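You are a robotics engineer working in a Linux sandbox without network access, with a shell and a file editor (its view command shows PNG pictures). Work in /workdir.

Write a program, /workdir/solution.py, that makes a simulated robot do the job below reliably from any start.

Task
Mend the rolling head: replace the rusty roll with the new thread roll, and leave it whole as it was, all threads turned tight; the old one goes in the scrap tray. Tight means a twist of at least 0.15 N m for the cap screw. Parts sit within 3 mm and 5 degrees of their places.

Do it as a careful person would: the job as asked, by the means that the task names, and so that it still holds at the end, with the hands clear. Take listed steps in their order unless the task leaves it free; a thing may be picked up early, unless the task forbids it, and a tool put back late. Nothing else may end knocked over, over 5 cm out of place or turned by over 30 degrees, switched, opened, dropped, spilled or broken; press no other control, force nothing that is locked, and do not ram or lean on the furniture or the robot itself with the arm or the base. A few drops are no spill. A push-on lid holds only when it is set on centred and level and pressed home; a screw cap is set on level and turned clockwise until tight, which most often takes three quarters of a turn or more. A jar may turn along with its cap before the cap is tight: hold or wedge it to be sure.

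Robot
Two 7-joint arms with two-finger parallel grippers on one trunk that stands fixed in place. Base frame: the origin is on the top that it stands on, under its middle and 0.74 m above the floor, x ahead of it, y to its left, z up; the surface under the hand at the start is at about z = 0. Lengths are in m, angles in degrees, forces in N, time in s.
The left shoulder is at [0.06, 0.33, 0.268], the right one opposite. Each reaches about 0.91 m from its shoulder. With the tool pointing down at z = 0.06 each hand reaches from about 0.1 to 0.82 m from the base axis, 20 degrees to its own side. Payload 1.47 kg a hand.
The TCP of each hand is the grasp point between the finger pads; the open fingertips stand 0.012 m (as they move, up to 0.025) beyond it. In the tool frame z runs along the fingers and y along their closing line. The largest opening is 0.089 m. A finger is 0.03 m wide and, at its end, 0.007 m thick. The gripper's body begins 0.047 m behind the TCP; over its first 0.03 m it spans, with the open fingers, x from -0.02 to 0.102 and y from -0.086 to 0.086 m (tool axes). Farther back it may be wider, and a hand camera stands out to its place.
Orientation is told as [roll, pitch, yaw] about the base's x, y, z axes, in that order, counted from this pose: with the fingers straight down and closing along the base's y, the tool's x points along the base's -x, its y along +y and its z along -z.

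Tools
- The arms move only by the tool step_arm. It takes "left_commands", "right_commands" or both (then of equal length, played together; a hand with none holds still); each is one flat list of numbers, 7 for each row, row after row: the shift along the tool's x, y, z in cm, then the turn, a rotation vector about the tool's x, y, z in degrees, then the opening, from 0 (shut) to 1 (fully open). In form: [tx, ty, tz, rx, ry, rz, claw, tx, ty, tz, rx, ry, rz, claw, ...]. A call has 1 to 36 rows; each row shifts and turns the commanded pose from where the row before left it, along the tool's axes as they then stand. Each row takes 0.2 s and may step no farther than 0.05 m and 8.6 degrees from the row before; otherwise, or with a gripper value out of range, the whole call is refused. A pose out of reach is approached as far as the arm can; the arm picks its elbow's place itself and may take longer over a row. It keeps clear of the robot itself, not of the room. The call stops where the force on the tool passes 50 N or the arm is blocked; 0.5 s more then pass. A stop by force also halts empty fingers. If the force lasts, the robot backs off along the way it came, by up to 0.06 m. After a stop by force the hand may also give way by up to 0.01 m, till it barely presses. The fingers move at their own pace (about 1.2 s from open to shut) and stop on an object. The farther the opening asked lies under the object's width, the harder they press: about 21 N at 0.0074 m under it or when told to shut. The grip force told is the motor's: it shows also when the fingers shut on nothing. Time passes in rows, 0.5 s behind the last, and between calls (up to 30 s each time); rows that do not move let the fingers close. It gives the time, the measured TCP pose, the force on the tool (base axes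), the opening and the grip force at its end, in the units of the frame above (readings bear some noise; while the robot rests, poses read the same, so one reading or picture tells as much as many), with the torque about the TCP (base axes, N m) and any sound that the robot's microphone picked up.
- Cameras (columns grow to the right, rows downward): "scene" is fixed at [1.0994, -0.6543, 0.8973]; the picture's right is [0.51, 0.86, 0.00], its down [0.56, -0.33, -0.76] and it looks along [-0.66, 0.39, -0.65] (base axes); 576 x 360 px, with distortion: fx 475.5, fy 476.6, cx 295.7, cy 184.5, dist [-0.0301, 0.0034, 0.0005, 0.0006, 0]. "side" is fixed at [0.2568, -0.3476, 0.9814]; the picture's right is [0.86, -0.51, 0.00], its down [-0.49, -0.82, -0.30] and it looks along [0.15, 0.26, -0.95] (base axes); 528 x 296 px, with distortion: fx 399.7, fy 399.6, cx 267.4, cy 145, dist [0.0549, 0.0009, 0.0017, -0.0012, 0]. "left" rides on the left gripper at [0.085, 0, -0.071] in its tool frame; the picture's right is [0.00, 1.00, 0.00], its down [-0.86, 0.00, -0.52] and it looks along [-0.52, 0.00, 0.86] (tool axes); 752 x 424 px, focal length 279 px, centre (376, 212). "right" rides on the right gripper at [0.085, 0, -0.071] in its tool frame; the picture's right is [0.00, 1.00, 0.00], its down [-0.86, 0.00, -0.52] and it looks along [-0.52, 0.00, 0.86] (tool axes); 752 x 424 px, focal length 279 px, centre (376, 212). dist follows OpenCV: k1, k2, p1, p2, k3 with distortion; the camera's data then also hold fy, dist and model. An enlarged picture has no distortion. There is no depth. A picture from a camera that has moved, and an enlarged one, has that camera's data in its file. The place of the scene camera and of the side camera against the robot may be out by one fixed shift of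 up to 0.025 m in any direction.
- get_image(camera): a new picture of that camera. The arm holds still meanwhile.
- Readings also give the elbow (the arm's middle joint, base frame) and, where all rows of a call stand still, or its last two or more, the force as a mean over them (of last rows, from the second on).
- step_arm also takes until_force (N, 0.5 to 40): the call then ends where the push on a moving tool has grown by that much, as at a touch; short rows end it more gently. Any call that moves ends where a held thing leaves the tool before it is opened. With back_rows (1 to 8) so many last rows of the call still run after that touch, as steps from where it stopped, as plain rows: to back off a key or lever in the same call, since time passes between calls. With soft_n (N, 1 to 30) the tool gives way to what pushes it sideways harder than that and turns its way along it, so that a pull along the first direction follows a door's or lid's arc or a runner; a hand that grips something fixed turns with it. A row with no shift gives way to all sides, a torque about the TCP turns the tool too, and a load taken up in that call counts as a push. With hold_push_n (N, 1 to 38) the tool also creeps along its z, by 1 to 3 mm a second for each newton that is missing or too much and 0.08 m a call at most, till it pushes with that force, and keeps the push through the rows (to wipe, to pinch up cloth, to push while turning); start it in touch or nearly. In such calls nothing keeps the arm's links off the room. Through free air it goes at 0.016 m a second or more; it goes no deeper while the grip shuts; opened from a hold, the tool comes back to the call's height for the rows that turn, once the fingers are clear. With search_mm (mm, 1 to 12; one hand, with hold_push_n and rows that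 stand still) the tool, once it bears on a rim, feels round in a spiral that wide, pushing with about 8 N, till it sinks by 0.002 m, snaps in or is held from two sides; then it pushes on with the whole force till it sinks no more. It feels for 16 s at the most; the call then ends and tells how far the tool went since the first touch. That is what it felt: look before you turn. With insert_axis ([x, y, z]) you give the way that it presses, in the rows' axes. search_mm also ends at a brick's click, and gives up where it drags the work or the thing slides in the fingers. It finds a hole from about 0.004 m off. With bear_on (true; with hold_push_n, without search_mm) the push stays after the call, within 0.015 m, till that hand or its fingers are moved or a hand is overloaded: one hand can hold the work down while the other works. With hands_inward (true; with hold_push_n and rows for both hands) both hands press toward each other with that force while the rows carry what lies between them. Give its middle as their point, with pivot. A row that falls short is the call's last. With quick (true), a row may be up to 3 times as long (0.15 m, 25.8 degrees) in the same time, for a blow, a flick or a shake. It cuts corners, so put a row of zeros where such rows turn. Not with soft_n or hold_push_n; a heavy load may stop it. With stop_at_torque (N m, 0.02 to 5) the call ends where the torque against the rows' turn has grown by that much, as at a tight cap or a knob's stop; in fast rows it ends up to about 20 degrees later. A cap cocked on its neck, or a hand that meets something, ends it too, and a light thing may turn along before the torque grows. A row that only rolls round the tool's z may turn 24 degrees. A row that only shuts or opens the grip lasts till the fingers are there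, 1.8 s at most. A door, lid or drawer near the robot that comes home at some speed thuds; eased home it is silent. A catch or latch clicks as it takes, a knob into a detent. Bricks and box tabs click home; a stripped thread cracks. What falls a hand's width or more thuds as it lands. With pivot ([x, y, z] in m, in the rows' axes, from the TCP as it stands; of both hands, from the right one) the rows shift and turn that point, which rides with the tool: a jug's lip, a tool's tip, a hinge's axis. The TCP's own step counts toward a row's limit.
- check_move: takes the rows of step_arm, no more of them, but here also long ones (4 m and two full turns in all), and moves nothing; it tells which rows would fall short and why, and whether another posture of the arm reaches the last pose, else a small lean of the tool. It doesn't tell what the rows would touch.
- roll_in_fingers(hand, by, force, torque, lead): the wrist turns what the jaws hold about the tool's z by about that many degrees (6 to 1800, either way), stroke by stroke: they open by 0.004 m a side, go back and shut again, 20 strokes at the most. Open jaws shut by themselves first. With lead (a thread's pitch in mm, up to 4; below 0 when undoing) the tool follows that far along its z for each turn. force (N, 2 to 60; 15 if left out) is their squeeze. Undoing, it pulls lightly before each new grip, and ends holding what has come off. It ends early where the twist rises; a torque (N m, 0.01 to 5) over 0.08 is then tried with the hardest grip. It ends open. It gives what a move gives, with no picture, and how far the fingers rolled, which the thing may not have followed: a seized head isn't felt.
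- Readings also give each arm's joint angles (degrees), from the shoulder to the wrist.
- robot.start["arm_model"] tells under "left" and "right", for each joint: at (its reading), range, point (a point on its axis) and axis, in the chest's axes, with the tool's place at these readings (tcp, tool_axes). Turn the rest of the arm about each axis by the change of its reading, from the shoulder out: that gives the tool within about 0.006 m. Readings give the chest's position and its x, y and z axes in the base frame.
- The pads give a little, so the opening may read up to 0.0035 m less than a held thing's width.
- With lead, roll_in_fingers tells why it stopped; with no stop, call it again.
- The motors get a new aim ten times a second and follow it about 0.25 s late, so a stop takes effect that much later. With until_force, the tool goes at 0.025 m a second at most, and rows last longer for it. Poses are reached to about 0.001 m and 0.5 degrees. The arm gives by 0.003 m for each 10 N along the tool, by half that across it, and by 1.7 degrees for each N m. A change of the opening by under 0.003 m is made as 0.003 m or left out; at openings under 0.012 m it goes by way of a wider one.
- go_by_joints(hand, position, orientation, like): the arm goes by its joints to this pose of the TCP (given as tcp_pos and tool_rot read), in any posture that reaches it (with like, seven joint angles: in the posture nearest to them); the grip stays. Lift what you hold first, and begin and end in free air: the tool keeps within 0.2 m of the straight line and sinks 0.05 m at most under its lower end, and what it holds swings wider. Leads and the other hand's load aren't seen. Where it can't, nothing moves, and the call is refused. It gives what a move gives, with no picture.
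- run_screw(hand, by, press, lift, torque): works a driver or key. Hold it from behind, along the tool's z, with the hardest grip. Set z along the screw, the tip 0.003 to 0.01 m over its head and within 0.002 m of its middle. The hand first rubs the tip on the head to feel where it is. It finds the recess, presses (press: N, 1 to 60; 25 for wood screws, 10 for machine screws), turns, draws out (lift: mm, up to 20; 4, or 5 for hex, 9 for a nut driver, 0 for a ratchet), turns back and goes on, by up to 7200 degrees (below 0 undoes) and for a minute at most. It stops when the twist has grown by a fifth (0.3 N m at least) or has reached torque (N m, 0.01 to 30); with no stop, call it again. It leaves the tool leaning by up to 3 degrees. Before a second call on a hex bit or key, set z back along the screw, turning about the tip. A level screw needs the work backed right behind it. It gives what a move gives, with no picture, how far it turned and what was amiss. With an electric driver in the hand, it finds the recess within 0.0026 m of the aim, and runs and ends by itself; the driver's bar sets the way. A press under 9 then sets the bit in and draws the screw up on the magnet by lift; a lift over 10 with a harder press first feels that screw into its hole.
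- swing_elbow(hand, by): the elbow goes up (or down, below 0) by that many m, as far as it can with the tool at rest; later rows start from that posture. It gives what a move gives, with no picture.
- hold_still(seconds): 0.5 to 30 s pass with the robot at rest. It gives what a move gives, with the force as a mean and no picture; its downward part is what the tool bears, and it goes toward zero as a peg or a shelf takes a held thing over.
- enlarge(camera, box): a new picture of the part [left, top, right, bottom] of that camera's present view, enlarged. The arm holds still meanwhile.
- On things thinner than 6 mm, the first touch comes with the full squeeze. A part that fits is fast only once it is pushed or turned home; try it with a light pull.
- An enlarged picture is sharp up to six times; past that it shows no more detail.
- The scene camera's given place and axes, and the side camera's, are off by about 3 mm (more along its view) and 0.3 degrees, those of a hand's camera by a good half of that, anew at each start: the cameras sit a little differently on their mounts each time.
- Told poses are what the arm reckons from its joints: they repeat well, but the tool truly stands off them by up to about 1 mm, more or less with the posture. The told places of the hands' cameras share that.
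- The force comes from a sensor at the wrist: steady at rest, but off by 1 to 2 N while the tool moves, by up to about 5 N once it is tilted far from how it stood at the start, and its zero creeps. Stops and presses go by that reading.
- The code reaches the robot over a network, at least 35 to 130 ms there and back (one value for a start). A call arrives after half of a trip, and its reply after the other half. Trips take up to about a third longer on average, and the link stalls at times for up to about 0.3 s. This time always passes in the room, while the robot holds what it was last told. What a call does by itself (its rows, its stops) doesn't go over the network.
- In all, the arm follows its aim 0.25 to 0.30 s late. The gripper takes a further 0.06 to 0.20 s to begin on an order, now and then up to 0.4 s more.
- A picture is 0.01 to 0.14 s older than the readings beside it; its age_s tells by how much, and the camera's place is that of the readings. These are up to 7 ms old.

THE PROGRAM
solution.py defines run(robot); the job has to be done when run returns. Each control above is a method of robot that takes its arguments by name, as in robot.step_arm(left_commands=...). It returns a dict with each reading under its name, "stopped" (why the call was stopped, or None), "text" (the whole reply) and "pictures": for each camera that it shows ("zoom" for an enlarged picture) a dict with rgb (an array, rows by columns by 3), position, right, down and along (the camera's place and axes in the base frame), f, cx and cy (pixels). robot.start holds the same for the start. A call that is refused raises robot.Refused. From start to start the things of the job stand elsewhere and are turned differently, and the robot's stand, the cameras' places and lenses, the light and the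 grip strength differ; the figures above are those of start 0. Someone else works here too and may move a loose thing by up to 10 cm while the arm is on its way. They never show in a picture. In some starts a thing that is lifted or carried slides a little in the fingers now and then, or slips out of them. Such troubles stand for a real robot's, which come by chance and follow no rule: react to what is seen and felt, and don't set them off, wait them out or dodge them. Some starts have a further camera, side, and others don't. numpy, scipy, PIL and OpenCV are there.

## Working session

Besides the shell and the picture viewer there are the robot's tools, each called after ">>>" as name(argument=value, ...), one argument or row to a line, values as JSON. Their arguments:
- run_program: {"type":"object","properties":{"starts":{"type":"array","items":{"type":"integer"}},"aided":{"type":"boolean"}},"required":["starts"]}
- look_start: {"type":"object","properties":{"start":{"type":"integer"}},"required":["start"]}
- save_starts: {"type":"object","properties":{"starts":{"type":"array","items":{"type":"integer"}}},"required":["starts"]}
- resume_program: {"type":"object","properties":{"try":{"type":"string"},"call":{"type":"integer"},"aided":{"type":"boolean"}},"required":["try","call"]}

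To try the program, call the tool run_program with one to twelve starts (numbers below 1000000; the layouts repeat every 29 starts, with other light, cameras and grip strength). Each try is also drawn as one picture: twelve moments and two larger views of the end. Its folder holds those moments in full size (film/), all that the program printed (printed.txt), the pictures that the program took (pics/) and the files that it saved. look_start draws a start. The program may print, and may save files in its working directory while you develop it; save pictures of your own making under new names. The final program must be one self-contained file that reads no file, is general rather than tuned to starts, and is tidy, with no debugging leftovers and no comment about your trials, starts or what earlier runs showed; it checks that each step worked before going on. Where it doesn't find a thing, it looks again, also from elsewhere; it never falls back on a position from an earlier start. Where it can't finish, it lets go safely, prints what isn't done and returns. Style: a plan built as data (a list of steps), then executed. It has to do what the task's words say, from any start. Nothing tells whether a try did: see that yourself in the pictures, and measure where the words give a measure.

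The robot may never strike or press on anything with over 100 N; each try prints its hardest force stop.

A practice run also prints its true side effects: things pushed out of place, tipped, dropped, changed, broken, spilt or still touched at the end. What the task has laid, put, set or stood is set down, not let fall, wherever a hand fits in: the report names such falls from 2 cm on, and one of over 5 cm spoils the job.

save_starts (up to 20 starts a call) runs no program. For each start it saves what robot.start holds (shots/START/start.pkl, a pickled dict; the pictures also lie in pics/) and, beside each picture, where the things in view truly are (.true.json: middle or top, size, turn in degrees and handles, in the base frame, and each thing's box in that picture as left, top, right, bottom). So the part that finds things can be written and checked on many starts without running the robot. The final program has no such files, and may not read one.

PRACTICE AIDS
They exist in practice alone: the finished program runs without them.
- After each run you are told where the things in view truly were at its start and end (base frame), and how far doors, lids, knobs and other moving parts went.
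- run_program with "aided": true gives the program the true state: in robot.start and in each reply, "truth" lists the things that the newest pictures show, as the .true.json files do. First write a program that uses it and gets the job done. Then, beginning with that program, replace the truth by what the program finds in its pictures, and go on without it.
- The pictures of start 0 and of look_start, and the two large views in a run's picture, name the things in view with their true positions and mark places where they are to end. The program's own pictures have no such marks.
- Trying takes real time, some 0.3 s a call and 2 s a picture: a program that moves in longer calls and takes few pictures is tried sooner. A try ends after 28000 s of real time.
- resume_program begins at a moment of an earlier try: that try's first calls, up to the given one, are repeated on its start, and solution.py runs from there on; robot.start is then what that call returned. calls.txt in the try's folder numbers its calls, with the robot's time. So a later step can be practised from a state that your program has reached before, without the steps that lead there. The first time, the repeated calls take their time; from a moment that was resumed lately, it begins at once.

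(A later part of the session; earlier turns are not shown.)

```bash
cd /workdir && cat src/c_view.py src/d_parts.py
```

```text
# ---------------------------------------------------------------- pictures

STRONG_EDGE = 0.025
NEAR, FAR, ABOVE = (1, 0), (-1, 0), (0, 1)      # the side that an edge shows from: outward, upward

# Colours as ranges of hue, saturation and value.
COLOURS = {
    "red": ((-20, 11), (0.26, 1.0), (0.08, 1.0)),
    "orange": ((11, 30), (0.42, 1.0), (0.5, 1.0)),
    "handle": ((5, 36), (0.3, 1.0), (0.12, 1.0)),
    "rust": ((9, 31), (0.25, 1.0), (0.1, 0.65)),
    "bronze": ((32, 56), (0.38, 1.0), (0.2, 1.0)),
    "blue": ((200, 240), (0.42, 1.0), (0.15, 1.0)),
}


def tint(rgb):
    """Colour without brightness: the logarithms of red and of blue over green."""
    tone = np.log(cv2.GaussianBlur(rgb.astype(np.float32), (0, 0), 0.8) + 4)
    return tone[..., [0, 2]] - tone[..., 1:2]


def table_colour(views):
    """Tint and brightness of the table: the commonest colour in the views that is not grey."""
    tints = np.vstack([tint(view.rgb)[::4, ::4].reshape(-1, 2) for view in views])
    greens = np.concatenate([view.rgb[::4, ::4, 1].ravel() for view in views])
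    coloured = (np.hypot(*tints.T) > 0.18) & (greens > 50)
    counts, *bins = np.histogram2d(*tints[coloured].T, bins=60, range=[[-1.2, 1.2]] * 2)
    peak = np.unravel_index(ndimage.gaussian_filter(counts, 1).argmax(), counts.shape)
    near = np.hypot(*(tints - [bins[0][peak[0]] + 0.02, bins[1][peak[1]] + 0.02]).T) < 0.15
    return np.median(tints[near], axis=0), float(np.median(greens[near]))


def sample(image, pixels):
    """The image's values at these pixels, 0 outside it."""
    flat = np.clip(pixels, -9, 9000).reshape(-1, 2).astype(np.float32)
    padded = np.pad(flat, ((0, -len(flat) % 1024), (0, 0))).reshape(-1, 1024, 2)
    values = cv2.remap(image, padded, None, cv2.INTER_LINEAR).reshape(-1, *image.shape[2:])
    return values[:len(flat)].reshape(*pixels.shape[:-1], *image.shape[2:])


class View:
    """One picture, the place that it was taken from, and the table's colour in that camera."""

    def __init__(self, picture, eye, table):
        self.rgb, self.eye, self.table = picture["rgb"], eye, table
        self.axes = np.array([picture[name] for name in ("right", "down", "along")], float)
        self.focal = picture["f"]
        self.centre = np.array([picture["cx"], picture["cy"]], float)
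        self._tensors = {}

    def project(self, points):
        local = (np.asarray(points, float) - self.eye) @ self.axes.T
        return self.centre + self.focal * local[..., :2] / np.maximum(local[..., 2:], 1e-3)

    def shows(self, pixels):
        height, width = self.rgb.shape[:2]
        return np.all((pixels >= 2) & (pixels <= [width - 3, height - 3]), axis=-1)

    def mask(self, colour):
        """1 where the picture has this colour, else 0."""
        rgb = cv2.GaussianBlur(self.rgb.astype(np.float32) / 255, (0, 0), 0.7)
        if colour in COLOURS:
            hsv = cv2.cvtColor(rgb, cv2.COLOR_RGB2HSV)
            hsv[..., 0] = (hsv[..., 0] + 30) % 360 - 30
            low, high = np.array(COLOURS[colour]).T
            return np.all((hsv >= low) & (hsv <= high), axis=2).astype(np.float32)
        tints, brightness = tint(self.rgb), rgb[..., 1] * 255 / self.table[1]
        table = (np.linalg.norm(tints - self.table[0], axis=2) < 0.16) & (brightness > 0.3)
        grey = ~table & (np.linalg.norm(tints, axis=2) < 0.3)
        masks = {"table": table, "steel": grey & (brightness > 0.8), "dark": brightness < 0.72,
                 "black": ~table & (np.linalg.norm(tints, axis=2) < 0.45) & (brightness < 0.6)}
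        return masks[colour].astype(np.float32)

    def edge_strength(self, pixels, normals, blur=0):
        """How much more the colour changes across an edge at these pixels than along it."""
        if blur not in self._tensors:
            tone = cv2.GaussianBlur(np.sqrt(self.rgb.astype(np.float32) / 255), (0, 0), 0.8)
            gx, gy = (cv2.Sobel(tone, cv2.CV_32F, i, 1 - i, scale=0.125) for i in (1, 0))
            tensor = np.dstack([(gx * gx - gy * gy).mean(2), (2 * gx * gy).mean(2)])
            if blur:
                size = np.linalg.norm(tensor, axis=2, keepdims=True) + 1e-12
                tensor = cv2.GaussianBlur(tensor / size * np.tanh(size / STRONG_EDGE ** 2), (0, 0), blur)
            self._tensors[blur] = tensor
        tensor = sample(self._tensors[blur], pixels)
        nx, ny = normals[..., 0], normals[..., 1]
        return tensor[..., 0] * (nx * nx - ny * ny) + tensor[..., 1] * 2 * nx * ny


def level_edge(points, out, seen):
    """Points on a level edge with this outward side, as rows of (point, tangent, facing)."""
    return np.stack(np.broadcast_arrays(points, np.cross(UP, out), seen[0] * out + seen[1] * UP), axis=1)


def rim(radius, z, seen=ABOVE, centre=(0.0, 0.0), arc=(0.0, 360.0)):
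    count = max(4, int(radius * np.radians(arc[1] - arc[0]) / 0.0012))
    out = at(unit(arc[0] + (np.arange(count) + 0.5) * (arc[1] - arc[0]) / count), 0.0)
    return level_edge(at(centre, z) + radius * out, out, seen)


def outline(corners, radius, z, seen=ABOVE):
    """The level outline at this distance around a polygon."""
    pieces = []
    for i, corner in enumerate(corners):
        after = corners[(i + 1) % len(corners)]
        first, last = bearing(corner - corners[i - 1]) - 90, bearing(after - corner) - 90
        pieces.append(rim(radius, z, seen, corner, (first, first + (last - first) % 360)))
        out = at(unit(last), 0.0)
        side = np.linspace(at(corner, z), at(after, z), int(distance(corner, after) / 0.0015))
        pieces.append(level_edge(side + radius * out, out, seen))
    return np.vstack(pieces)


def draw(view, edges, origin, axes):
    """Pixels and picture normals of a part's edges at one pose or many, and which are seen."""
    points, tangents, facing = (edges[:, i] @ np.swapaxes(axes, -1, -2) for i in range(3))
    points = points + origin[..., None, :]
    pixels = view.project(points)
    along = view.project(points + 1e-4 * tangents) - pixels
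    normals = along[..., ::-1] * [1, -1] / (np.linalg.norm(along, axis=-1, keepdims=True) + 1e-9)
    visible = (np.sum(facing * (view.eye - points), axis=-1) >= 0) & view.shows(pixels)
    return pixels, normals, visible


def snap(view, pixels, normals, reach):
    """The way from each pixel along its normal to the best edge within reach, and its weight."""
    steps = np.arange(-reach - 0.5, reach + 0.51, 0.25)
    probes = pixels[:, None] + steps[:, None] * normals[:, None]
    strength = np.sqrt(np.maximum(view.edge_strength(probes, normals[:, None]), 0))
    strength = ndimage.gaussian_filter1d(strength, 2.0, axis=1, mode="nearest")
    peaks, inner = np.zeros_like(strength), strength[:, 1:-1]
    peaks[:, 1:-1] = np.where((inner > strength[:, :-2]) & (inner >= strength[:, 2:]), inner, 0)
    peaks = np.tanh(peaks / STRONG_EDGE)
    best = np.argmax(peaks * np.exp(-0.5 * (steps / reach) ** 2), axis=1)
    return steps[best], peaks[np.arange(len(best)), best]


def refine(sights, edges, guess, sway):
    """Fit the parameters of a part's pose to the edges in each (view, pose function) pair.

    sway tells how far each parameter may be from its guess.  Gives the parameters and the
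    share of the part's edges that the pictures then bear out.
    """
    guess = found = np.array(guess, float)

    def misses(parameters, matches):
        out = []
        for (view, pose), (points, targets, normals, weight) in zip(sights, matches):
            origin, axes = pose(parameters)
            out.append(np.sum((view.project(points @ axes.T + origin) - targets) * normals, axis=1) * weight)
        return np.concatenate(out + [(parameters - guess) / sway])

    for reach in (4.0, 3.0, 2.0, 1.5):
        matches = []
        for view, pose in sights:
            pixels, normals, visible = draw(view, edges, *pose(found))
            if visible.sum() < 10:
                return found, 0.0
            pixels, normals = pixels[visible], normals[visible]
            way, weight = snap(view, pixels, normals, reach)
            matches.append((edges[visible, 0], pixels + way[:, None] * normals, normals, weight))
        found = least_squares(misses, found, loss="soft_l1", f_scale=0.4, x_scale=sway,
                              max_nfev=8, args=(matches,)).x
    weights = np.concatenate([match[3] for match in matches])
    return found, float(np.mean((weights > 0.25) & (np.abs(misses(found, matches)[:len(weights)]) < weights)))


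def match(view, edges, pose, ranges):
    """Search each parameter's (low, high, step) for the part, and refine the best few poses.

    A step should move the part's edges by about a millimetre.  Gives what refine gives.
    """
    steps = np.array([step for _, _, step in ranges])
    grid = lattice(*[np.arange(low, high + step / 2, step) for low, high, step in ranges])
    trials, few = grid.reshape(-1, len(ranges)), edges[::1 + len(edges) // 160]
    blur = max(1, round(0.0005 * view.focal / np.linalg.norm(pose(trials.mean(0))[0] - view.eye)))
    scores = []
    for batch in np.array_split(trials, 1 + len(trials) // 1000):
        pixels, normals, visible = draw(view, few, *pose(batch))
        scores.append(np.sum(view.edge_strength(pixels, normals, blur) * visible, axis=1))
    scores = np.concatenate(scores).reshape(grid.shape[:-1])
    peaks = np.where(scores == ndimage.maximum_filter(scores, 3), scores, -np.inf).ravel()
    best = [i for i in np.argsort(-peaks)[:4] if peaks[i] > -np.inf]
    return max((refine([(view, pose)], edges, trials[i], 2 * steps) for i in best), key=lambda fit: fit[1])


# ---------------------------------------------------------------- the things of the job

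# Heights in the head: where a roll, a washer and the plate bear, and the screws' heads when tight.
ROLL_SEAT, WASHER_SEAT, PLATE_SEAT, SCREW_TOP = 0.044, 0.070, 0.076, 0.092
PIN_TOP = 0.082
PINS = 0.031 * unit(np.array([0.0, 120.0, 240.0]))
SCREW_WIDTH, THREAD_LENGTH, THREAD_PITCH = 0.013, 0.0076, 0.00125
TRAY_FLOOR = 0.004
HOLDER_FLOOR, HOLDER_TOP = 0.004, 0.045
KEY_LENGTH = 0.099          # from the middle of its handle to its tip


def screw_edges(centre):
    """The head of a screw that bears on the plate."""
    return np.vstack([rim(0.0065, 0.0155, FAR, centre), rim(0.0065, 0.008, NEAR, centre)])


def two_faced(height, *rims):
    """The edges of a ring whose underside looks like its top."""
    edges = np.vstack(rims)
    underside = edges[edges[:, 2, 2] > 0] * [1, 1, -1]
    underside[:, 0, 2] += height
    return np.vstack([edges, underside])


def hoops(*sizes):
    """Points on level circles of these radii and heights."""
    return np.vstack([at(radius * unit(np.arange(0, 360, 30)), z) for radius, z in sizes])


BARE_PLATE_EDGES = np.vstack([
    rim(0.009, 0.0245), rim(0.0105, 0.026), rim(0.0124, 0.026), rim(0.013, 0.008, NEAR),
    outline(PINS, 0.014, 0.008), outline(PINS, 0.014, 0.0, NEAR)])
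PLATE_EDGES = np.vstack([BARE_PLATE_EDGES, *map(screw_edges, PINS)])
ROLL_EDGES = two_faced(
    0.026, rim(0.0082, 0.025, FAR), rim(0.0092, 0.026), rim(0.0205, 0.026),
    rim(0.0212, 0.0254, NEAR), rim(0.023, 0.0238, NEAR), rim(0.023, 0.0038, NEAR))
WASHER_EDGES = two_faced(
    0.006, rim(0.0083, 0.0008, FAR), rim(0.0083, 0.0052, FAR), rim(0.0091, 0.006), rim(0.0146, 0.006),
    rim(0.015, 0.0053, NEAR), rim(0.015, 0.0004, NEAR))
HOLE_EDGES = np.vstack([rim(0.0055, HOLDER_TOP), rim(0.004, HOLDER_TOP - 0.0015)])
ROLL_BODY = hoops((0.013, 0.002), (0.021, 0.002), (0.013, 0.024), (0.021, 0.024))

# The fingers' gap on a thing, the fingertips' height over its underside, and how far off its
# middle the pads take it.
Grip = namedtuple("Grip", "width tips offset", defaults=[0.0])


@dataclass(eq=False)
class Thing:
    """A thing as it stands or lies on the table.

    look tells how it shows from afar, as rings of (colour, height, inner radius, outer radius,
    share of the ring that has the colour).  body holds points within it, by their colour.
    period is the turn after which it looks the same, 0 if it is round.
    """

    name: str
    radius: float
    height: float
    look: tuple = ()
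    body: dict = None
    edges: np.ndarray = None
    period: float = 0
    grip: Grip = None


HEAD = Thing("rolling head", 0.093, 0.102, look=(
    ("steel", 0.086, 0.013, 0.024, 0.9), ("dark", 0.012, 0.056, 0.066, 0.8),
    ("table", 0.0, 0.097, 0.11, 0.9)))
TRAY = Thing("scrap tray", 0.083, 0.03, look=(
    ("red", 0.02, 0.03, 0.05, 1.0), ("red", 0.02, 0.05, 0.07, 0.7), ("table", 0.015, 0.088, 0.1, 0.9)))
HOLDER = Thing("key holder", 0.06, HOLDER_TOP, edges=HOLE_EDGES)
KEY = Thing("hex key", 0.04, 0.112, grip=Grip(0.018, 0.0), look=(
    ("orange", 0.105, 0.0, 0.007, 1.0), ("orange", 0.105, 0.025, 0.036, 0.17),
    ("blue", 0.01, 0.015, 0.04, 0.3)))
FALLEN_KEY = Thing("fallen hex key", 0.06, 0.018, period=360, grip=Grip(0.076, 0.001), body={
    "handle": lattice([-0.006, 0.006], np.linspace(-0.035, 0.035, 5), [0.003, 0.015]).reshape(-1, 3),
    "black": lattice(np.linspace(-0.097, -0.014, 14), [0.0], [0.009]).reshape(-1, 3)})
PLATE = Thing(
    "front plate", 0.045, 0.026, edges=BARE_PLATE_EDGES, period=120, grip=Grip(0.026, 0.012, 0.0085),
    look=(("steel", 0.012, 0.013, 0.026, 0.8), ("table", 0.008, 0.048, 0.058, 0.9)),
    body={"steel": hoops((0.011, 0.024), (0.019, 0.002))})
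WASHER = Thing(
    "washer", 0.015, 0.006, edges=WASHER_EDGES, grip=Grip(0.030, 0.001),
    look=(("bronze", 0.005, 0.01, 0.014, 0.9), ("table", 0.003, 0.02, 0.028, 0.9)),
    body={"bronze": hoops((0.01, 0.001), (0.014, 0.001), (0.01, 0.005), (0.014, 0.005))})
RUSTY_ROLL = Thing(
    "rusty roll", 0.023, 0.026, edges=ROLL_EDGES, grip=Grip(0.046, 0.003), body={"rust": ROLL_BODY},
    look=(("rust", 0.026, 0.011, 0.02, 0.8), ("rust", 0.026, 0.0, 0.011, 0.6)))
NEW_ROLL = Thing(
    "new roll", 0.023, 0.026, edges=ROLL_EDGES, grip=Grip(0.046, 0.003), body={"steel": ROLL_BODY},
    look=(("steel", 0.026, 0.011, 0.02, 0.95), ("table", 0.018, 0.03, 0.035, 0.95),
          ("table", 0.018, 0.035, 0.04, 0.95)))
# The coloured oblongs that show from above: colour, height, length and width.
OBLONGS = {KEY: ("handle", HOLDER_FLOOR + KEY_LENGTH, 0.076, 0.018), TRAY: ("red", 0.03, 0.13, 0.1)}

LEVEL = np.eye(3)


class Place(namedtuple("Place", "pos yaw lean", defaults=[0.0, LEVEL])):
    """The middle of a thing's underside, its yaw, and the rotation that then tips it."""

    @property
    def axis(self):
        return self.lean[:, 2]

    @property
    def is_level(self):
        return self.lean is LEVEL

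    @property
    def on_head(self):
        return self.pos[2] > ROLL_SEAT - 0.004

    def middle(self, thing):
        return self.pos + thing.height / 2 * self.axis

    def tilt(self, yaw):
        """How far it leans towards this direction."""
        return np.degrees(np.arctan2(self.axis[:2] @ unit(yaw), self.axis[2]))
```

```bash
cd /workdir && cat src/e_room.py src/f_fit.py
```

```text
# ---------------------------------------------------------------- the table from above

CELL, MAP_CORNER = 0.002, np.array([-0.15, -0.65])
MAP = MAP_CORNER + CELL * np.moveaxis(np.mgrid[0:500, 0:650], 0, -1)


def from_above(view, image, z):
    """The image laid onto the map at this height."""
    corner = at(MAP_CORNER, z) - view.eye
    camera = np.array([[view.focal, 0, view.centre[0]], [0, view.focal, view.centre[1]], [0, 0, 1]])
    warp = camera @ view.axes @ np.column_stack([[0, CELL, 0], [CELL, 0, 0], corner])
    ahead = (at(MAP, z) - view.eye) @ view.axes[2] > 0.01
    return ahead * cv2.warpPerspective(image, warp, MAP.shape[1::-1], flags=cv2.INTER_LINEAR | cv2.WARP_INVERSE_MAP)


def likeness(view, thing):
    """A map of how much each place looks like the thing; about 1 where it is."""
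    score = np.ones(MAP.shape[:2])
    for colour, z, inner, outer, share in thing.look:
        cells = int(outer / CELL)
        radii = CELL * np.hypot(*np.mgrid[-cells:cells + 1, -cells:cells + 1])
        ring = ((radii >= inner) & (radii <= outer)).astype(np.float32)
        found = cv2.filter2D(from_above(view, view.mask(colour), z), -1, ring / ring.sum())
        score *= np.minimum(found / share, 1.15)
    return score


def sighting(views, thing, allowed):
    """The allowed place where the views agree best that the thing is, or None."""
    score = np.sort([likeness(view, thing) for view in views], axis=0)[-2:].mean(0) * allowed
    score = ndimage.gaussian_filter(score, 0.7)
    if score.max() < 0.6:
        return None
    patches, _ = ndimage.label(score > 0.95 * score.max())
    return MAP[patches == patches.flat[score.argmax()]].mean(0)


def leads(views, thing, allowed):
    """The likeliest few points for the middle of a thing that may lie any way, by its main colour."""
    colour, points = next(iter(thing.body.items()))
    masks, heights = [view.mask(colour) for view in views], np.arange(0.005, 0.11, 0.01)
    blur = np.ptp(points[:, 0]) / CELL / 3
    voxels = at(MAP, heights[:, None, None])
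    scores = []
    for z, layer in zip(heights, voxels):
        patches = [cv2.GaussianBlur(share, (0, 0), blur) - cv2.GaussianBlur(share, (0, 0), 3 * blur + 5)
                   for share in (from_above(view, mask, z) for view, mask in zip(views, masks))]
        scores.append(np.sort(patches, axis=0)[-3:].mean(0) * allowed(layer) - z / 2)
    scores, found = np.array(scores), []
    while len(found) < 4 and scores.max() > 0.08:
        found.append(voxels.reshape(-1, 3)[scores.argmax()])
        scores[np.linalg.norm((voxels - found[-1]) * [1, 1, 0.5], axis=-1) < 0.03] = 0
    return found


class Room:
    """Where there is room on the table: maps of the bare table, and the things on it."""

    LOW, HIGH = 0.0, 0.07

    def __init__(self, views, places):
        """A place is clear at a height if some line of sight passes there and meets the table."""
        self.places, self.clear = places, {}
        for z in (self.LOW, self.HIGH):
            clear = np.max([from_above(view, np.maximum(view.mask("table"), view.mask("red") * (z > 0)), z)
                            for view in views], axis=0) > 0.5
            for thing, place in places.items():
                clear |= distance(MAP, place.pos) < thing.radius + 0.01
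            for shoulder in SHOULDERS.values():
                clear &= distance(MAP, shoulder) > 0.07
            blocked = ndimage.binary_opening(~clear, iterations=2, border_value=1)
            self.clear[z] = (CELL * ndimage.distance_transform_edt(~blocked)).astype(np.float32)

    def clearance(self, points, ignore=()):
        """How far each point is, sideways, from anything that reaches up to it."""
        cells = ((points[..., :2] - MAP_CORNER) / CELL)[..., ::-1]
        room = np.where(points[..., 2] < self.HIGH - 0.01, *(sample(self.clear[z], cells) for z in self.clear))
        for thing, place in self.places.items():
            if thing not in ignore:
                below = points[..., 2] < place.pos[2] + thing.height + 0.01
                room = np.where(below, np.minimum(room, distance(points, place.pos) - thing.radius), room)
        return room

    def hand_clearance(self, pos, axes, gap, ignore):
        """The least clearance of the fingers, their knuckles, the body with the camera, and the wrist."""
        points = [(x, side * (gap / 2 + out), z) for x in (-0.015, 0.015) for side in (-1, 1)
                  for out, z in ((0.012, 0.02), (0.035, -0.025))]
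        body = lattice(np.linspace(-0.02, 0.102, 5), np.linspace(-0.07, 0.07, 5), [-0.047]).reshape(-1, 3)
        wrist = hoops((0.04, -0.12), (0.04, -0.2))
        return self.clearance(pos + np.vstack([points, body, wrist]) @ axes.T, ignore).min()

    def free_spots(self, thing, near, arms):
        """Bare spots for the thing, in easy reach of these arms; the nearest to this place first."""
        spots = MAP[::4, ::4].reshape(-1, 2)
        cost = distance(spots, near)
        cost += 10 * np.maximum(0, thing.radius + 0.035 - self.clearance(at(spots, 0.0), [thing]))
        cost += 3 * np.maximum(0, 0.09 - self.clearance(at(spots, self.HIGH), [thing, HEAD, PLATE]))
        for arm in arms:
            cost += 10 * np.maximum(0, np.abs(distance(spots, arm.shoulder) - 0.43) - 0.19)
        for _ in range(8):
            spot = spots[cost.argmin()]
            cost += distance(spots, spot) < 0.06
            yield at(spot, 0.0)


# ---------------------------------------------------------------- measuring things

GOOD_FIT = 0.45
PITCHES = (-20.0, 45.0)     # within these the hand stays off the table


def around(value, spread, step):
    return value - spread, value + spread, step


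def upright(values):
    """The pose of a thing that stands at x, y, z with this yaw."""
    return values[..., :3], turn("z", values[..., 3])


def fit_standing(view, thing, pos, spread, heights=(0.0, 0.0, 1e-5)):
    """Where the thing stands within spread of pos, or None."""
    yaws = (0.0, thing.period - 2.0, 2.0) if thing.period else (0.0, 0.0, 1e-3)
    step = 0.002 if thing.period else 0.001
    ranges = [around(pos[0], spread, step), around(pos[1], spread, step),
              (pos[2] + heights[0], pos[2] + heights[1], heights[2]), yaws]
    found, share = match(view, thing.edges, upright, ranges)
    return Place(found[:3], found[3]) if share > GOOD_FIT else None


def fit_head(views, tool_axes, pos):
    """The head's place and the camera's shift, from views of the plate at several wrist turns."""
    singles = [fit_standing(view, PLATE, at(pos, PLATE_SEAT), 0.012, (-0.003, 0.003, 0.003)) for view in views]
    seen = [(view, axes, place) for view, axes, place in zip(views, tool_axes, singles) if place]
    if len(seen) < 3:
        return None
    x, y, *shift = np.linalg.lstsq(np.vstack([np.hstack([np.eye(3, 2), -axes]) for _, axes, _ in seen]),
                                   np.concatenate([place.pos - PLATE_SEAT * UP for _, _, place in seen]),
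                                   rcond=None)[0]
    sights = [(view, lambda p, axes=axes: (at(p, PLATE_SEAT) - axes @ p[3:], turn("z", p[2])))
              for view, axes, _ in seen]
    found = [x, y, seen[0][2].yaw, *shift]
    for _ in range(3):
        found, share = refine(sights, PLATE_EDGES, found, np.array([0.003, 0.003, 3, 0.003, 0.003, 0.003]))
    return (Place(at(found, 0.0), found[2]), found[3:]) if share > GOOD_FIT else None


def rustiest_side(views, head):
    """The direction from the head's middle to the roll whose rim is the rustiest."""
    def rust(yaw):
        rim_points = at(head.pos[:2] + 0.031 * unit(yaw) + 0.019 * unit(yaw + np.arange(-90, 91, 5)), WASHER_SEAT)
        return np.mean([sample(view.mask("rust"), view.project(rim_points)) for view in views])

    sides = head.yaw + np.array([0, 120, 240])
    shares = np.array([rust(yaw) for yaw in sides])
    if shares.max() < 0.1 or shares.max() < 2 * np.median(shares):
        raise Trouble("no roll stands out as rusty")
    return sides[shares.argmax()]


def fit_rise(view, edges, seat):
    """How far a part stands above this seat, or None if it is not seen there."""
    (x, y, z), yaw = seat.pos, seat.yaw
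    found, share = match(view, edges, upright, [
        around(x, 0, 1e-4), around(y, 0, 1e-4), (z - 0.002, z + 0.012, 0.0005), around(yaw, 0, 0.1)])
    return found[2] - z if share > GOOD_FIT else None


def fit_oblong(view, thing, pos):
    """The place and long way of the key's handle or of the tray, from its colour near pos; or None."""
    colour, z, length, width = OBLONGS[thing]
    coloured = ndimage.binary_opening(ndimage.binary_fill_holes(from_above(view, view.mask(colour), z) > 0.5))
    patches, _ = ndimage.label(coloured)
    near = patches[coloured & (distance(MAP, pos) < width / 2 + 0.006)]
    if not len(near):
        return None
    cells = MAP[patches == np.bincount(near).argmax()]
    spreads, ways = np.linalg.eigh(np.cov(cells.T))
    if np.abs(np.sqrt(12 * spreads) - [width, length]).max() > 0.016:
        return None
    return Place(at(cells.mean(0), 0.0), bearing(ways[:, 1]))


def breed(views, thing, near, spread, twins):
    """Breed a swarm of poses towards the one whose colours and edges the views bear out best.

    The thing's middle keeps off its twins' middles.  Gives that pose and its colours' share.
    """
    chance, middle = np.random.default_rng(0), thing.height / 2 * UP
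    points = np.vstack(list(thing.body.values())) - middle
    masks = [{colour: view.mask(colour) for colour in thing.body} for view in views]
    middles, turns = chance.normal(near, spread, (8000, 3)), Rotation.random(8000, chance)
    for size in np.geomspace(0.007, 0.0005, 15):
        axes = turns.as_matrix()
        middles[:, 2] = np.maximum(middles[:, 2], -(axes[:, 2] @ points.T).min(1))
        origins, shares, lines = middles - axes @ middle, [], [0.0]
        for view, own_masks in zip(views, masks):
            blur = max(1, round(size / 2 * view.focal / np.linalg.norm(near - view.eye)))
            for colour, body in thing.body.items():
                pixels = view.project(origins[:, None] + body @ np.swapaxes(axes, 1, 2))
                shares.append(sample(cv2.GaussianBlur(own_masks[colour], (0, 0), blur), pixels).mean(1))
            if thing.edges is not None:
                pixels, normals, visible = draw(view, thing.edges[::len(thing.edges) // 90], origins, axes)
                lines.append(blur * np.mean(view.edge_strength(pixels, normals, blur) * visible, axis=1))
        barred = (np.linalg.norm(middles[:, None] - twins, axis=2) < 0.012).any(1)
        best = np.argsort(barred - np.mean(shares, axis=0) - sum(lines) / len(views))[:80]
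        parents = np.repeat(best, 20)
        middles = chance.normal(middles[parents], size / 2)
        turns = Rotation.from_rotvec(chance.normal(0, size / 2 / thing.radius, middles.shape)) * turns[parents]
    return origins[best[0]], axes[best[0]], np.mean(shares, axis=0)[best[0]]


def fit_lying(views, thing, near, twins):
    """The place of a thing that lies any way with its middle near this point, or None."""
    fits = []
    for spread in (0.009, 0.003, 0.006):
        pos, axes, share = breed(views, thing, near, spread, twins)
        if thing.edges is not None:
            def pose(values, bred=axes):
                return values[:3], Rotation.from_rotvec(values[3:], degrees=True).as_matrix() @ bred

            sights, sway = [(view, pose) for view in views], np.repeat([0.002, 4.0], 3)
            values, edge_share = refine(sights, thing.edges, [*pos, 0, 0, 0], sway)
            (pos, axes), share = pose(values), 0.5 * share + 0.8 * edge_share
        fits.append((pos, axes, share))
        near = pos + thing.height / 2 * axes[:, 2]
        if share > 0.9:
            break
    pos, axes, share = max(fits, key=lambda fit: fit[2])
    if share < 0.52:
        return None
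    if axes[2, 2] < 0 and thing is not PLATE:
        pos, axes = pos + thing.height * axes[:, 2], axes @ turn("x", 180.0)
    yaw = bearing(axes[:, 0])
    place = Place(pos, yaw, axes @ turn("z", -yaw))
    if axes[2, 2] < np.cos(np.radians(5)):
        return place
    pos = place.middle(thing) - thing.height / 2 * UP
    return Place(at(pos, 0.0) if pos[2] < 0.0025 else pos, yaw)


@dataclass
class Hold:
    """How a thing sits in the fingers.

    values are the tool's x, y, z of the middle of its top face, its tilt about the fingers'
    closing line, and its yaw against the tool's.
    """

    thing: Thing
    values: np.ndarray

    pitches = PITCHES

    @property
    def tilt(self):
        return self.values[3]

    @property
    def spin(self):
        return self.values[4]

    @property
    def length(self):
        return self.thing.height

    @property
    def pitch(self):
        """The tool's pitch that brings the thing the nearest to upright."""
        return np.clip(-self.tilt, *self.pitches)

    @property
    def hang(self):
        """How far the thing may reach below the TCP."""
        return np.linalg.norm(self.pose(self.values)[0]) + 0.01

    def pose(self, values):
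        """The middle of the thing's underside, and its axes, in the tool's frame."""
        axes = turn("y", values[..., 3]) @ TOOL_DOWN @ turn("z", values[..., 4])
        return values[..., :3] - self.length * axes[..., 2], axes

    def tool_at(self, foot, yaw):
        """The tool's pose at this yaw that brings the thing's underside down to foot."""
        axes = pointing_down(yaw, self.pitch)
        edge = self.thing.radius * abs(np.sin(np.radians(self.tilt + self.pitch)))
        return foot + edge * UP - axes @ self.pose(self.values)[0], axes

    def measure(self, arm):
        """Take the values from a look at the thing; False if it is not made out."""
        def pose(values):
            origin, own_axes = self.pose(values)
            return arm.pos + origin @ arm.axes.T, arm.axes @ own_axes

        x, _, z, tilt, spin = self.values
        view = arm.look_closely(arm.pos + arm.axes @ [x, 0, z + 0.012], self.thing.radius + 0.02)
        y_range, spin_range = around(0, 0, 0.0003), around(spin, 0, 1.0 if self.thing.period else 1e-3)
        fits = []
        for x_range, z_range, tilt_range in (
                (around(x, 0.002, 0.001), around(z, 0.002, 0.001), around(tilt, 2, 2)),
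                (around(x, 0.012, 0.0015), (z - 0.006, z + 0.024, 0.0015), around(tilt, 42, 3.5))):
            fits.append(match(view, self.thing.edges, pose, [x_range, y_range, z_range, tilt_range, spin_range]))
            if fits[-1][1] > 0.7:
                break
        values, share = max(fits, key=lambda fit: fit[1])
        if share > GOOD_FIT:
            self.values = values
        return share > GOOD_FIT


class KeyHold(Hold):
    """The key, taken across its handle; the values tell of the handle's middle.

    corners are where the camera sees the key end (the tip, the near and the far edge of the
    handle), as along, down and rounding radius.  The handle's edges are sought in strips at
    these offsets from the shaft, and at least span degrees apart.
    """

    length, pitches, field = KEY_LENGTH, (-60.0, 60.0), 0.06
    corners = np.array([[0.0023, 0.0985, 0.0008], [0.0355, 0.006, 0.004], [-0.0325, -0.004, 0.004]])
    strips, span = np.linspace(-0.0015, 0.0015, 7), 12.0

    def measure(self, arm):
        """Solve for the key's pose from the angles at which its corners show."""
        def misses(values):
            sights = values[:2] + self.corners[:, :2] @ turn("z", values[2])[:2, :2] - arm.camera_at[[0, 2]]
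            rounding = np.degrees(self.corners[:, 2] / np.linalg.norm(sights, axis=1))
            return bearing(sights) - 90 + rounding * [-1, -1, 1] - seen

        seen = self.corner_angles(arm)
        if seen is None:
            return False
        fit = least_squares(misses, self.values[[0, 2, 3]], x_scale=[0.001, 0.001, 1.0])
        if fit.cost > 1e-3 or abs(fit.x[0]) > 0.02 or not -0.02 < fit.x[1] < 0.036:
            return False
        self.values[[0, 2, 3]] = fit.x
        return True

    def corner_angles(self, arm):
        """The angles from the tool's z at which the camera sees the corners, or None."""
        def strip(image, *offsets):
            points = np.array([np.column_stack([x, np.full_like(x, y), z]) for y in offsets])
            return sample(image, view.project(arm.pos + points @ arm.axes.T)).mean(0)

        view, angles = arm.look_closely(arm.pos, self.field), np.arange(-4.0, 68.0, 0.03)
        x, z = (arm.camera_at[[0, 2]] + 0.18 * unit(90 + angles)).T
        tone, orange = np.sqrt(view.rgb.astype(np.float32)), view.mask("handle")
        coloured = np.max([strip(orange, y) for y in np.linspace(-0.012, 0.012, 5)], axis=0) > 0.5
        runs, count = ndimage.label(ndimage.binary_closing(coloured, np.ones(40)))
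        if not count:
            return None
        handle = angles[runs == np.bincount(runs)[1:].argmax() + 1]
        change = np.linalg.norm(ndimage.gaussian_filter1d(strip(tone, *self.strips), 3, axis=0, order=1), axis=1)
        near = np.argmax(change * (np.abs(angles - handle[0]) < 0.6))
        ends, _ = find_peaks(change * (angles > angles[near] + self.span), height=0.25 * change[near])
        shaft, beside = strip(tone, *KeyHold.strips), strip(tone, -0.007, -0.006, 0.006, 0.007)
        shade = (shaft[:, 1] / (beside[:, 1] + 1e-3))[:max(0, near - 20)]
        if not len(ends) or len(shade) < 100 or shade[-20:].mean() > 0.85:
            return None
        beyond = np.flatnonzero(shade > (1 + shade[-20:].mean()) / 2)
        return angles[[beyond[-1], near, ends[0]]] if len(beyond) else None


class EndHold(KeyHold):
    """The key, taken by its handle's ends, with the shaft slanting towards the camera's side."""

    field = 0.1
    corners = np.array([[0.0023, 0.0985, 0.0008], [0.005, 0.005, 0.004], [0.005, -0.005, 0.004]])
    strips, span = np.array([-0.016, -0.013, -0.01, 0.01, 0.013, 0.016]), 6.5
```

```bash
cd /workdir && cat src/g_hands.py
```

```text
# ---------------------------------------------------------------- finding, taking and putting

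TRIES = 5
LEAN = -15.0                # a tool that leans outward reaches closer to its own base
WRISTS = np.arange(30.0, 331.0, 15.0)


class Workbench:
    """The two arms, what they know of the table, and the handling of loose parts."""

    def __init__(self, robot):
        self.arms = [Arm(robot, side) for side in SHOULDERS]
        self.arm = self.main = self.arms[0]     # the arm at work; the one that works on the head
        self.places, self.room, self.hold = {}, None, None
        self.failed_yaws = []                   # of the grips tried since the last good one

    def use(self, arm):
        if not all(other.park() for other in self.arms if other is not arm):
            raise Trouble("an arm does not get out of the way")
        self.arm = arm

    def go(self, *pose, hop=False):
        if not (self.arm.travel(*pose, hop=hop) or self.is_lost() or self.arm.travel(*pose, hop=hop)):
            raise Trouble("the hand does not get to its place")

    def pin(self, index, z=0.0):
        """Pin 0 is the rusty roll's."""
        head = self.places[HEAD]
        return at(head.pos[:2] + turn("z", head.yaw)[:2, :2] @ PINS[index], z)

    # Finding.

    def look_around(self, pos):
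        """Four views from pos, with the camera turned all round."""
        arm, views = self.arm, []
        for wrist in arm.in_turn((45, 135, 225, 315)):
            self.go(pos, arm.heading(pos) + wrist)
            views.append(arm.look())
        if arm.table_colour is None:
            arm.table_colour = table_colour(views)
            for view in views:
                view.table = arm.table_colour
        return views

    def look_over_table(self, out=0.36, inward=30.0):
        """Views all round from high over each arm's half of the table."""
        views = []
        for arm in sorted(self.arms, key=lambda arm: arm is not self.arm):
            self.use(arm)
            way = -inward * np.sign(arm.shoulder[1])
            views += self.look_around(at(arm.shoulder + out * unit(way), LOOKOUT_HEIGHT))
        return views

    def in_reach(self, points):
        return np.min([distance(points, arm.shoulder) for arm in self.arms], axis=0) < 0.72

    def spot(self, thing, views, near=None):
        """Note where the views show the thing standing on the table, if they do."""
        allowed = self.in_reach(MAP)
        if near is not None:
            allowed &= distance(MAP, near) < 0.16
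        if thing.grip:
            allowed &= distance(MAP, self.places[HEAD].pos) > 0.06
        xy = sighting(views, thing, allowed) if thing.look else None
        if xy is not None:
            self.places[thing] = Place(at(xy, 0.0), self.places[thing].yaw if thing in self.places else 0.0)
        return xy is not None

    def twins(self, thing):
        """The middles of the parts that stay on the head and may be taken for this one."""
        return np.array([self.pin(index, z + twin.height / 2) for index in (1, 2)
                         for twin, z in ((NEW_ROLL, ROLL_SEAT), (WASHER, WASHER_SEAT))])

    def could_lie_at(self, thing, points):
        """Which of these points are in the open, and not within another part of its colour."""
        free = self.in_reach(points) & (self.room.clearance(at(points, 0.0), self.places) > 0.8 * points[..., 2])
        taken = [(middle, 0.02) for middle in self.twins(thing)]
        taken += [(place.middle(other), other.radius + 0.005) for other, place in self.places.items()
                  if other is not thing and other.body and other.body.keys() & thing.body.keys()]
        return free & np.all([np.linalg.norm(points - middle, axis=-1) > size for middle, size in taken], axis=0)

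    def examine(self, thing, near):
        """Note how the thing lies with its middle near this point, if close views show it there."""
        if distance(near, self.arm.shoulder) > 0.66:
            self.use(min(self.arms, key=lambda arm: distance(near, arm.shoulder)))
        arm, views = self.arm, []
        arm.set_gap(FULL_GAP)
        for z in (0.17, 0.33):
            pos = arm.over(near, z, 0.22, 0.62)
            for yaw in arm.heading(pos) + np.array(arm.in_turn((60, 180, 300))):
                if z > 0.3 or self.room.hand_clearance(pos, pointing_down(yaw), FULL_GAP, []) > 0.01:
                    self.go(pos, yaw)
                    views.append(arm.look_closely(near, thing.radius + 0.035))
            if len(views) > 2:
                break
        place = fit_lying(views, thing, near, self.twins(thing))
        if place and place.is_level and not thing.period:
            place = place._replace(yaw=bearing(place.pos - self.places[HEAD].pos))
        self.places[thing] = place or self.places[thing]
        return bool(place)

    def follow_up(self, thing, views):
        """Find the thing by what these views suggest."""
        standing = self.spot(thing, views)
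        if not thing.body:
            return standing
        points = [self.places[thing].middle(thing)] if standing else []
        points += leads(views, thing, lambda points: self.could_lie_at(thing, points))
        return any(self.examine(thing, point) for point in points)

    def search(self, thing):
        """Find a thing anew: at its last place, then around there, then everywhere."""
        arm, place = self.arm, self.places[thing]
        found = (place.pos[2] > 0 and self.examine(thing, place.middle(thing))
                 or self.follow_up(thing, self.look_around(arm.over(place.pos, 0.33, 0.25, 0.55)))
                 or not self.hold and self.follow_up(thing, self.look_over_table()))
        self.use(arm)
        if not found:
            raise Trouble(f"the {thing.name} is nowhere to be seen")

    # Choosing how to turn the hand.

    def best_yaw(self, pos_at, yaws, gap, ignore, pitch_at=lambda yaw: 0.0):
        """The yaw, of these, at which the hand reaches pos_at(yaw) with the most room; or None."""
        arm = self.arm

        def cost(yaw):
            room = self.room.hand_clearance(pos_at(yaw), pointing_down(yaw, pitch_at(yaw)), gap, ignore)
            wrist = arm.wrist(pos_at(yaw), yaw)
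            failures = sum(abs(wrap(yaw - failed)) < 25 for failed in self.failed_yaws)
            return (0.02 * failures - min(room, 0.03) + 2e-5 * abs(wrist - 180)
                    + (3e-5 if self.hold else 1e-5) * abs(wrist - arm.wrist_now()))

        yaws = sorted((yaw for yaw in yaws if arm.wrist_allows(pos_at(yaw), yaw)), key=cost)
        return next((yaw for yaw in yaws[:5] if arm.reaches(pos_at(yaw), yaw, pitch_at(yaw))), None)

    def yaws_at(self, thing, place):
        """The tool yaws at which the fingers fit on the thing, closing about level."""
        if thing.period:
            yaws = place.yaw + np.arange(0, 360, 60 if thing is PLATE else 180)
            askew = np.abs(place.tilt(yaws + 90))
            return yaws[askew < askew.min() + 2]
        if not place.is_level:
            return bearing(place.axis) + np.array([0, 180])
        if place.on_head:
            return place.yaw + np.array([0, 180])
        return self.arm.heading(place.pos) + WRISTS

    @staticmethod
    def grip_pos(thing, place, yaw, pitch):
        """Where the TCP stands to take the thing; a slanting hand takes it near the pads' lower corner."""
        grip, middle, slant = thing.grip, place.middle(thing), np.radians(abs(pitch))
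        offset = grip.offset * np.cos(np.radians(3 * (yaw - place.yaw))) if grip.offset else -0.0002 * pitch
        to_table = (middle[2] - 0.001 - (0.015 - abs(offset)) * np.sin(slant)) / np.cos(slant)
        depth = min(thing.height / 2 - grip.tips, to_table)
        return middle + pointing_down(yaw, pitch) @ [-offset, 0, depth - fingertip(grip.width)]

    def choose_grip(self, thing):
        """Yaw and pitch for taking the thing; turns to the other arm if the main one falls short."""
        place = self.places[thing]
        ignore = [thing, HEAD] if place.on_head else [thing]

        def matching(yaw):
            return np.clip(place.tilt(yaw), PITCHES[0], 25.0) if abs(place.tilt(yaw)) < 60 else 0.0

        for arm in sorted(self.arms, key=lambda arm: arm is not self.main):
            self.use(arm)
            ways = [(self.yaws_at(thing, place), matching)]
            if place.is_level and not thing.period:
                leaning = arm.heading(place.pos) + np.array([180, 170, 190]), lambda yaw: LEAN
                ways.insert(int(distance(place.pos, arm.shoulder) > 0.195), leaning)
            for yaws, pitch_at in ways:
                yaw = self.best_yaw(lambda yaw: self.grip_pos(thing, place, yaw, pitch_at(yaw)), yaws,
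                                    thing.grip.width + 0.012, ignore, pitch_at)
                if yaw is not None:
                    return yaw, pitch_at(yaw)
        raise Trouble(f"the {thing.name} is out of reach")

    # Taking.

    def set_hold(self, hold):
        self.hold, self.arm.hang = hold, hold.hang if hold else 0.0

    def is_lost(self):
        return bool(self.hold) and self.arm.gap < self.hold.thing.grip.width - 0.005

    def check_hold(self):
        """Measure how the held thing sits; if it has left the fingers, find it and give False."""
        thing = self.hold.thing
        for _ in range(2):
            if self.is_lost() or thing.edges is None or self.hold.measure(self.arm):
                break
        self.set_hold(None if self.is_lost() else self.hold)
        if not self.hold:
            if distance(self.arm.pos, self.places[thing].pos) > 0.04:
                self.places[thing] = Place(at(self.arm.pos, 0.0))
            self.search(thing)
        return bool(self.hold)

    def home_in(self, thing, gap):
        """Bring the open hand just above a thing that stands on the table; its yaw and pitch, or None."""
        yaw, pitch = self.choose_grip(thing)
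        arm, was = self.arm, self.places[thing]
        self.go(self.grip_pos(thing, was, yaw, pitch), yaw, pitch)
        arm.set_gap(gap)
        if self.spot(thing, [arm.look()], near=was.pos):
            pos = self.places[thing].pos
            if distance(pos, was.pos) > 0.015:
                return None
            arm.move(at(self.grip_pos(thing, self.places[thing], yaw, pitch), 0.095 + 0.05 * self.is_by_head(pos)))
            place = fit_standing(arm.look_closely(at(pos, thing.height), thing.radius + 0.015), thing, pos, 0.008)
            if place:
                turned = wrap(place.yaw - was.yaw, thing.period) if thing.period else 0.0
                self.places[thing] = Place(place.pos, was.yaw + turned)
                return yaw + turned, pitch
        self.search(thing)
        return self.choose_grip(thing)

    def is_by_head(self, pos):
        return distance(pos, self.places[HEAD].pos) < 0.1

    def grasp(self, thing, yaw, pitch, gap):
        """Lower the fingers around the thing and shut them; False if they do not get it."""
        arm, place = self.arm, self.places[thing]
        pos, axes = self.grip_pos(thing, place, yaw, pitch), pointing_down(yaw, pitch)
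        start = pos - (thing.height + 0.012 + thing.radius * (1 - place.axis[2])) * axes[:, 2]
        if distance(start, arm.aim) > 0.015 or np.linalg.norm(turn_between(arm.aim_axes, axes)) > 15:
            self.go(start, yaw, pitch)
        arm.set_gap(gap)
        arm.move(start, axes)
        if arm.feel(pos, axes) or arm.pos[2] < pos[2] + 0.25 * thing.height:
            arm.set_gap(0.0)
            if abs(arm.gap - thing.grip.width) < 0.003:
                top = (place.pos + thing.height * place.axis - arm.pos) @ arm.axes
                spin = place.yaw - yaw if thing.period else 0.0
                self.set_hold(Hold(thing, np.array([*top, place.tilt(yaw) - pitch, spin])))
        return bool(self.hold)

    def lift(self, place, yaw):
        """Lift what has just been grasped at this place; False if it is stuck."""
        arm, rise = self.arm, 0.015
        if place.on_head:
            rise = max(rise, self.hover(self.hold.thing, place) + 0.002)
            if 0 < abs(place.tilt(yaw)) < 20:
                arm.press(*self.hold.tool_at(place.pos + 0.0025 * UP, yaw))
                arm.press(arm.aim + at(arm.given(), 0.0))
        start = arm.aim
        arm.feel(start + rise * UP, limit=14.0)
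        if self.is_lost() or arm.pos[2] > start[2] + rise - 0.003:
            return True
        arm.feel(start)
        return False

    @staticmethod
    def hover(thing, seat):
        """How far above a seat the thing, with any screws that hang in it, is clear of the pins."""
        return PIN_TOP + 0.006 + 0.005 * (thing is PLATE) - seat.pos[2]

    def try_to_take(self, thing, grip=None):
        """Pick the thing up, or else find out where it is now."""
        place = self.places[thing]
        gap = min(thing.grip.width + (0.007 if place.on_head or thing is PLATE else 0.014), FULL_GAP)
        if grip is None:
            standing = thing.look and place.is_level and place.pos[2] == 0
            grip = self.home_in(thing, gap) if standing else self.choose_grip(thing)
        if grip is None:
            return False
        if self.grasp(thing, *grip, gap) and self.lift(self.places[thing], grip[0]):
            self.failed_yaws = []
            return self.check_hold()
        self.failed_yaws.append(grip[0])
        self.let_go(gap)
        self.search(thing)
        return False

    def take(self, thing):
        if not (self.hold or any(self.try_to_take(thing) for _ in range(2 * TRIES))):
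            raise Trouble(f"the {thing.name} cannot be picked up")

    def take_squarely(self, thing):
        """Have the thing upright in the main hand, setting it down and taking it anew if need be."""
        for _ in range(TRIES):
            self.take(thing)
            if self.arm is self.main and abs(self.hold.tilt) < (18 if thing is PLATE else 8):
                return
            self.set_aside()
        raise Trouble(f"the {thing.name} does not sit squarely in the fingers")

    # Putting.

    def let_go(self, gap):
        """Open the fingers this far and draw them up clear."""
        self.arm.set_gap(gap)
        self.set_hold(None)
        self.arm.move(at(self.arm.aim, max(self.arm.aim[2], CLEAR_HEIGHT + 0.026)), step=0.015)

    def carry_to(self, place, yaws, ignore):
        """Carry the held thing to above this place; the tool's yaw, or None if it is lost or cannot get there."""
        hold, thing = self.hold, self.hold.thing
        yaw = self.best_yaw(lambda yaw: hold.tool_at(place.pos, yaw)[0], yaws, thing.grip.width + 0.008,
                            [thing, *ignore], lambda yaw: hold.pitch)
        if yaw is None:
            return None
        pos, _ = hold.tool_at(place.pos + self.hover(thing, place) * UP, yaw)
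        self.go(pos, yaw, hold.pitch, hop=place.on_head and distance(pos, self.arm.aim) < 0.05)
        return yaw if self.check_hold() else None

    def lower(self, foot, yaw, hover, pauses=()):
        """Lower the held thing, slowly from the hover height on; how far short of foot it stops.

        At each pause on the way the hand gives way to what pushes the thing sideways.
        Gives None if the thing is lost.
        """
        arm = self.arm
        pos, axes = self.hold.tool_at(foot, yaw)
        if arm.aim[2] > pos[2] + hover + 0.027:
            arm.move(pos + (hover + 0.025) * UP, axes, step=0.015)
        if arm.aim[2] > pos[2] + hover + 0.005:
            arm.feel(pos + hover * UP, axes, step=0.005)
            if not self.check_hold():
                return None
        pos, axes = self.hold.tool_at(foot, yaw)
        if np.linalg.norm(pos + hover * UP - arm.aim) > 0.0004:
            arm.move(pos + hover * UP, axes, step=0.005)
        for height in (*pauses, -0.0015):
            if not arm.feel(pos + height * UP, axes, step=0.003, limit=11.0):
                break
            pos = pos + at(arm.given(), 0.0)
        return arm.pos[2] - pos[2] if not self.is_lost() or self.check_hold() else None

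    def try_to_set_down(self, pos, yaws, ignore=()):
        """Set the held thing on the table or in the tray, with the tool at one of these yaws."""
        thing = self.hold.thing
        yaw = self.carry_to(Place(pos), yaws, ignore)
        short = None if yaw is None else self.lower(pos, yaw, 0.012)
        if short is not None and short > 0.008:
            self.arm.move(self.arm.aim + 0.03 * UP, step=0.01)
        elif short is not None:
            self.places[thing] = Place(pos, yaw + self.hold.spin)
            self.let_go(thing.grip.width + 0.008)

    def set_aside(self, yaws_at=None):
        """Set the held thing on a free spot of the table that the main arm reaches."""
        thing = self.hold.thing
        for spot in self.room.free_spots(thing, self.arm.pos, {self.arm, self.main}):
            self.try_to_set_down(spot, yaws_at(spot) if yaws_at else self.arm.heading(spot) + WRISTS)
            if not self.hold:
                return
        raise Trouble(f"there is no free spot for the {thing.name}")
```

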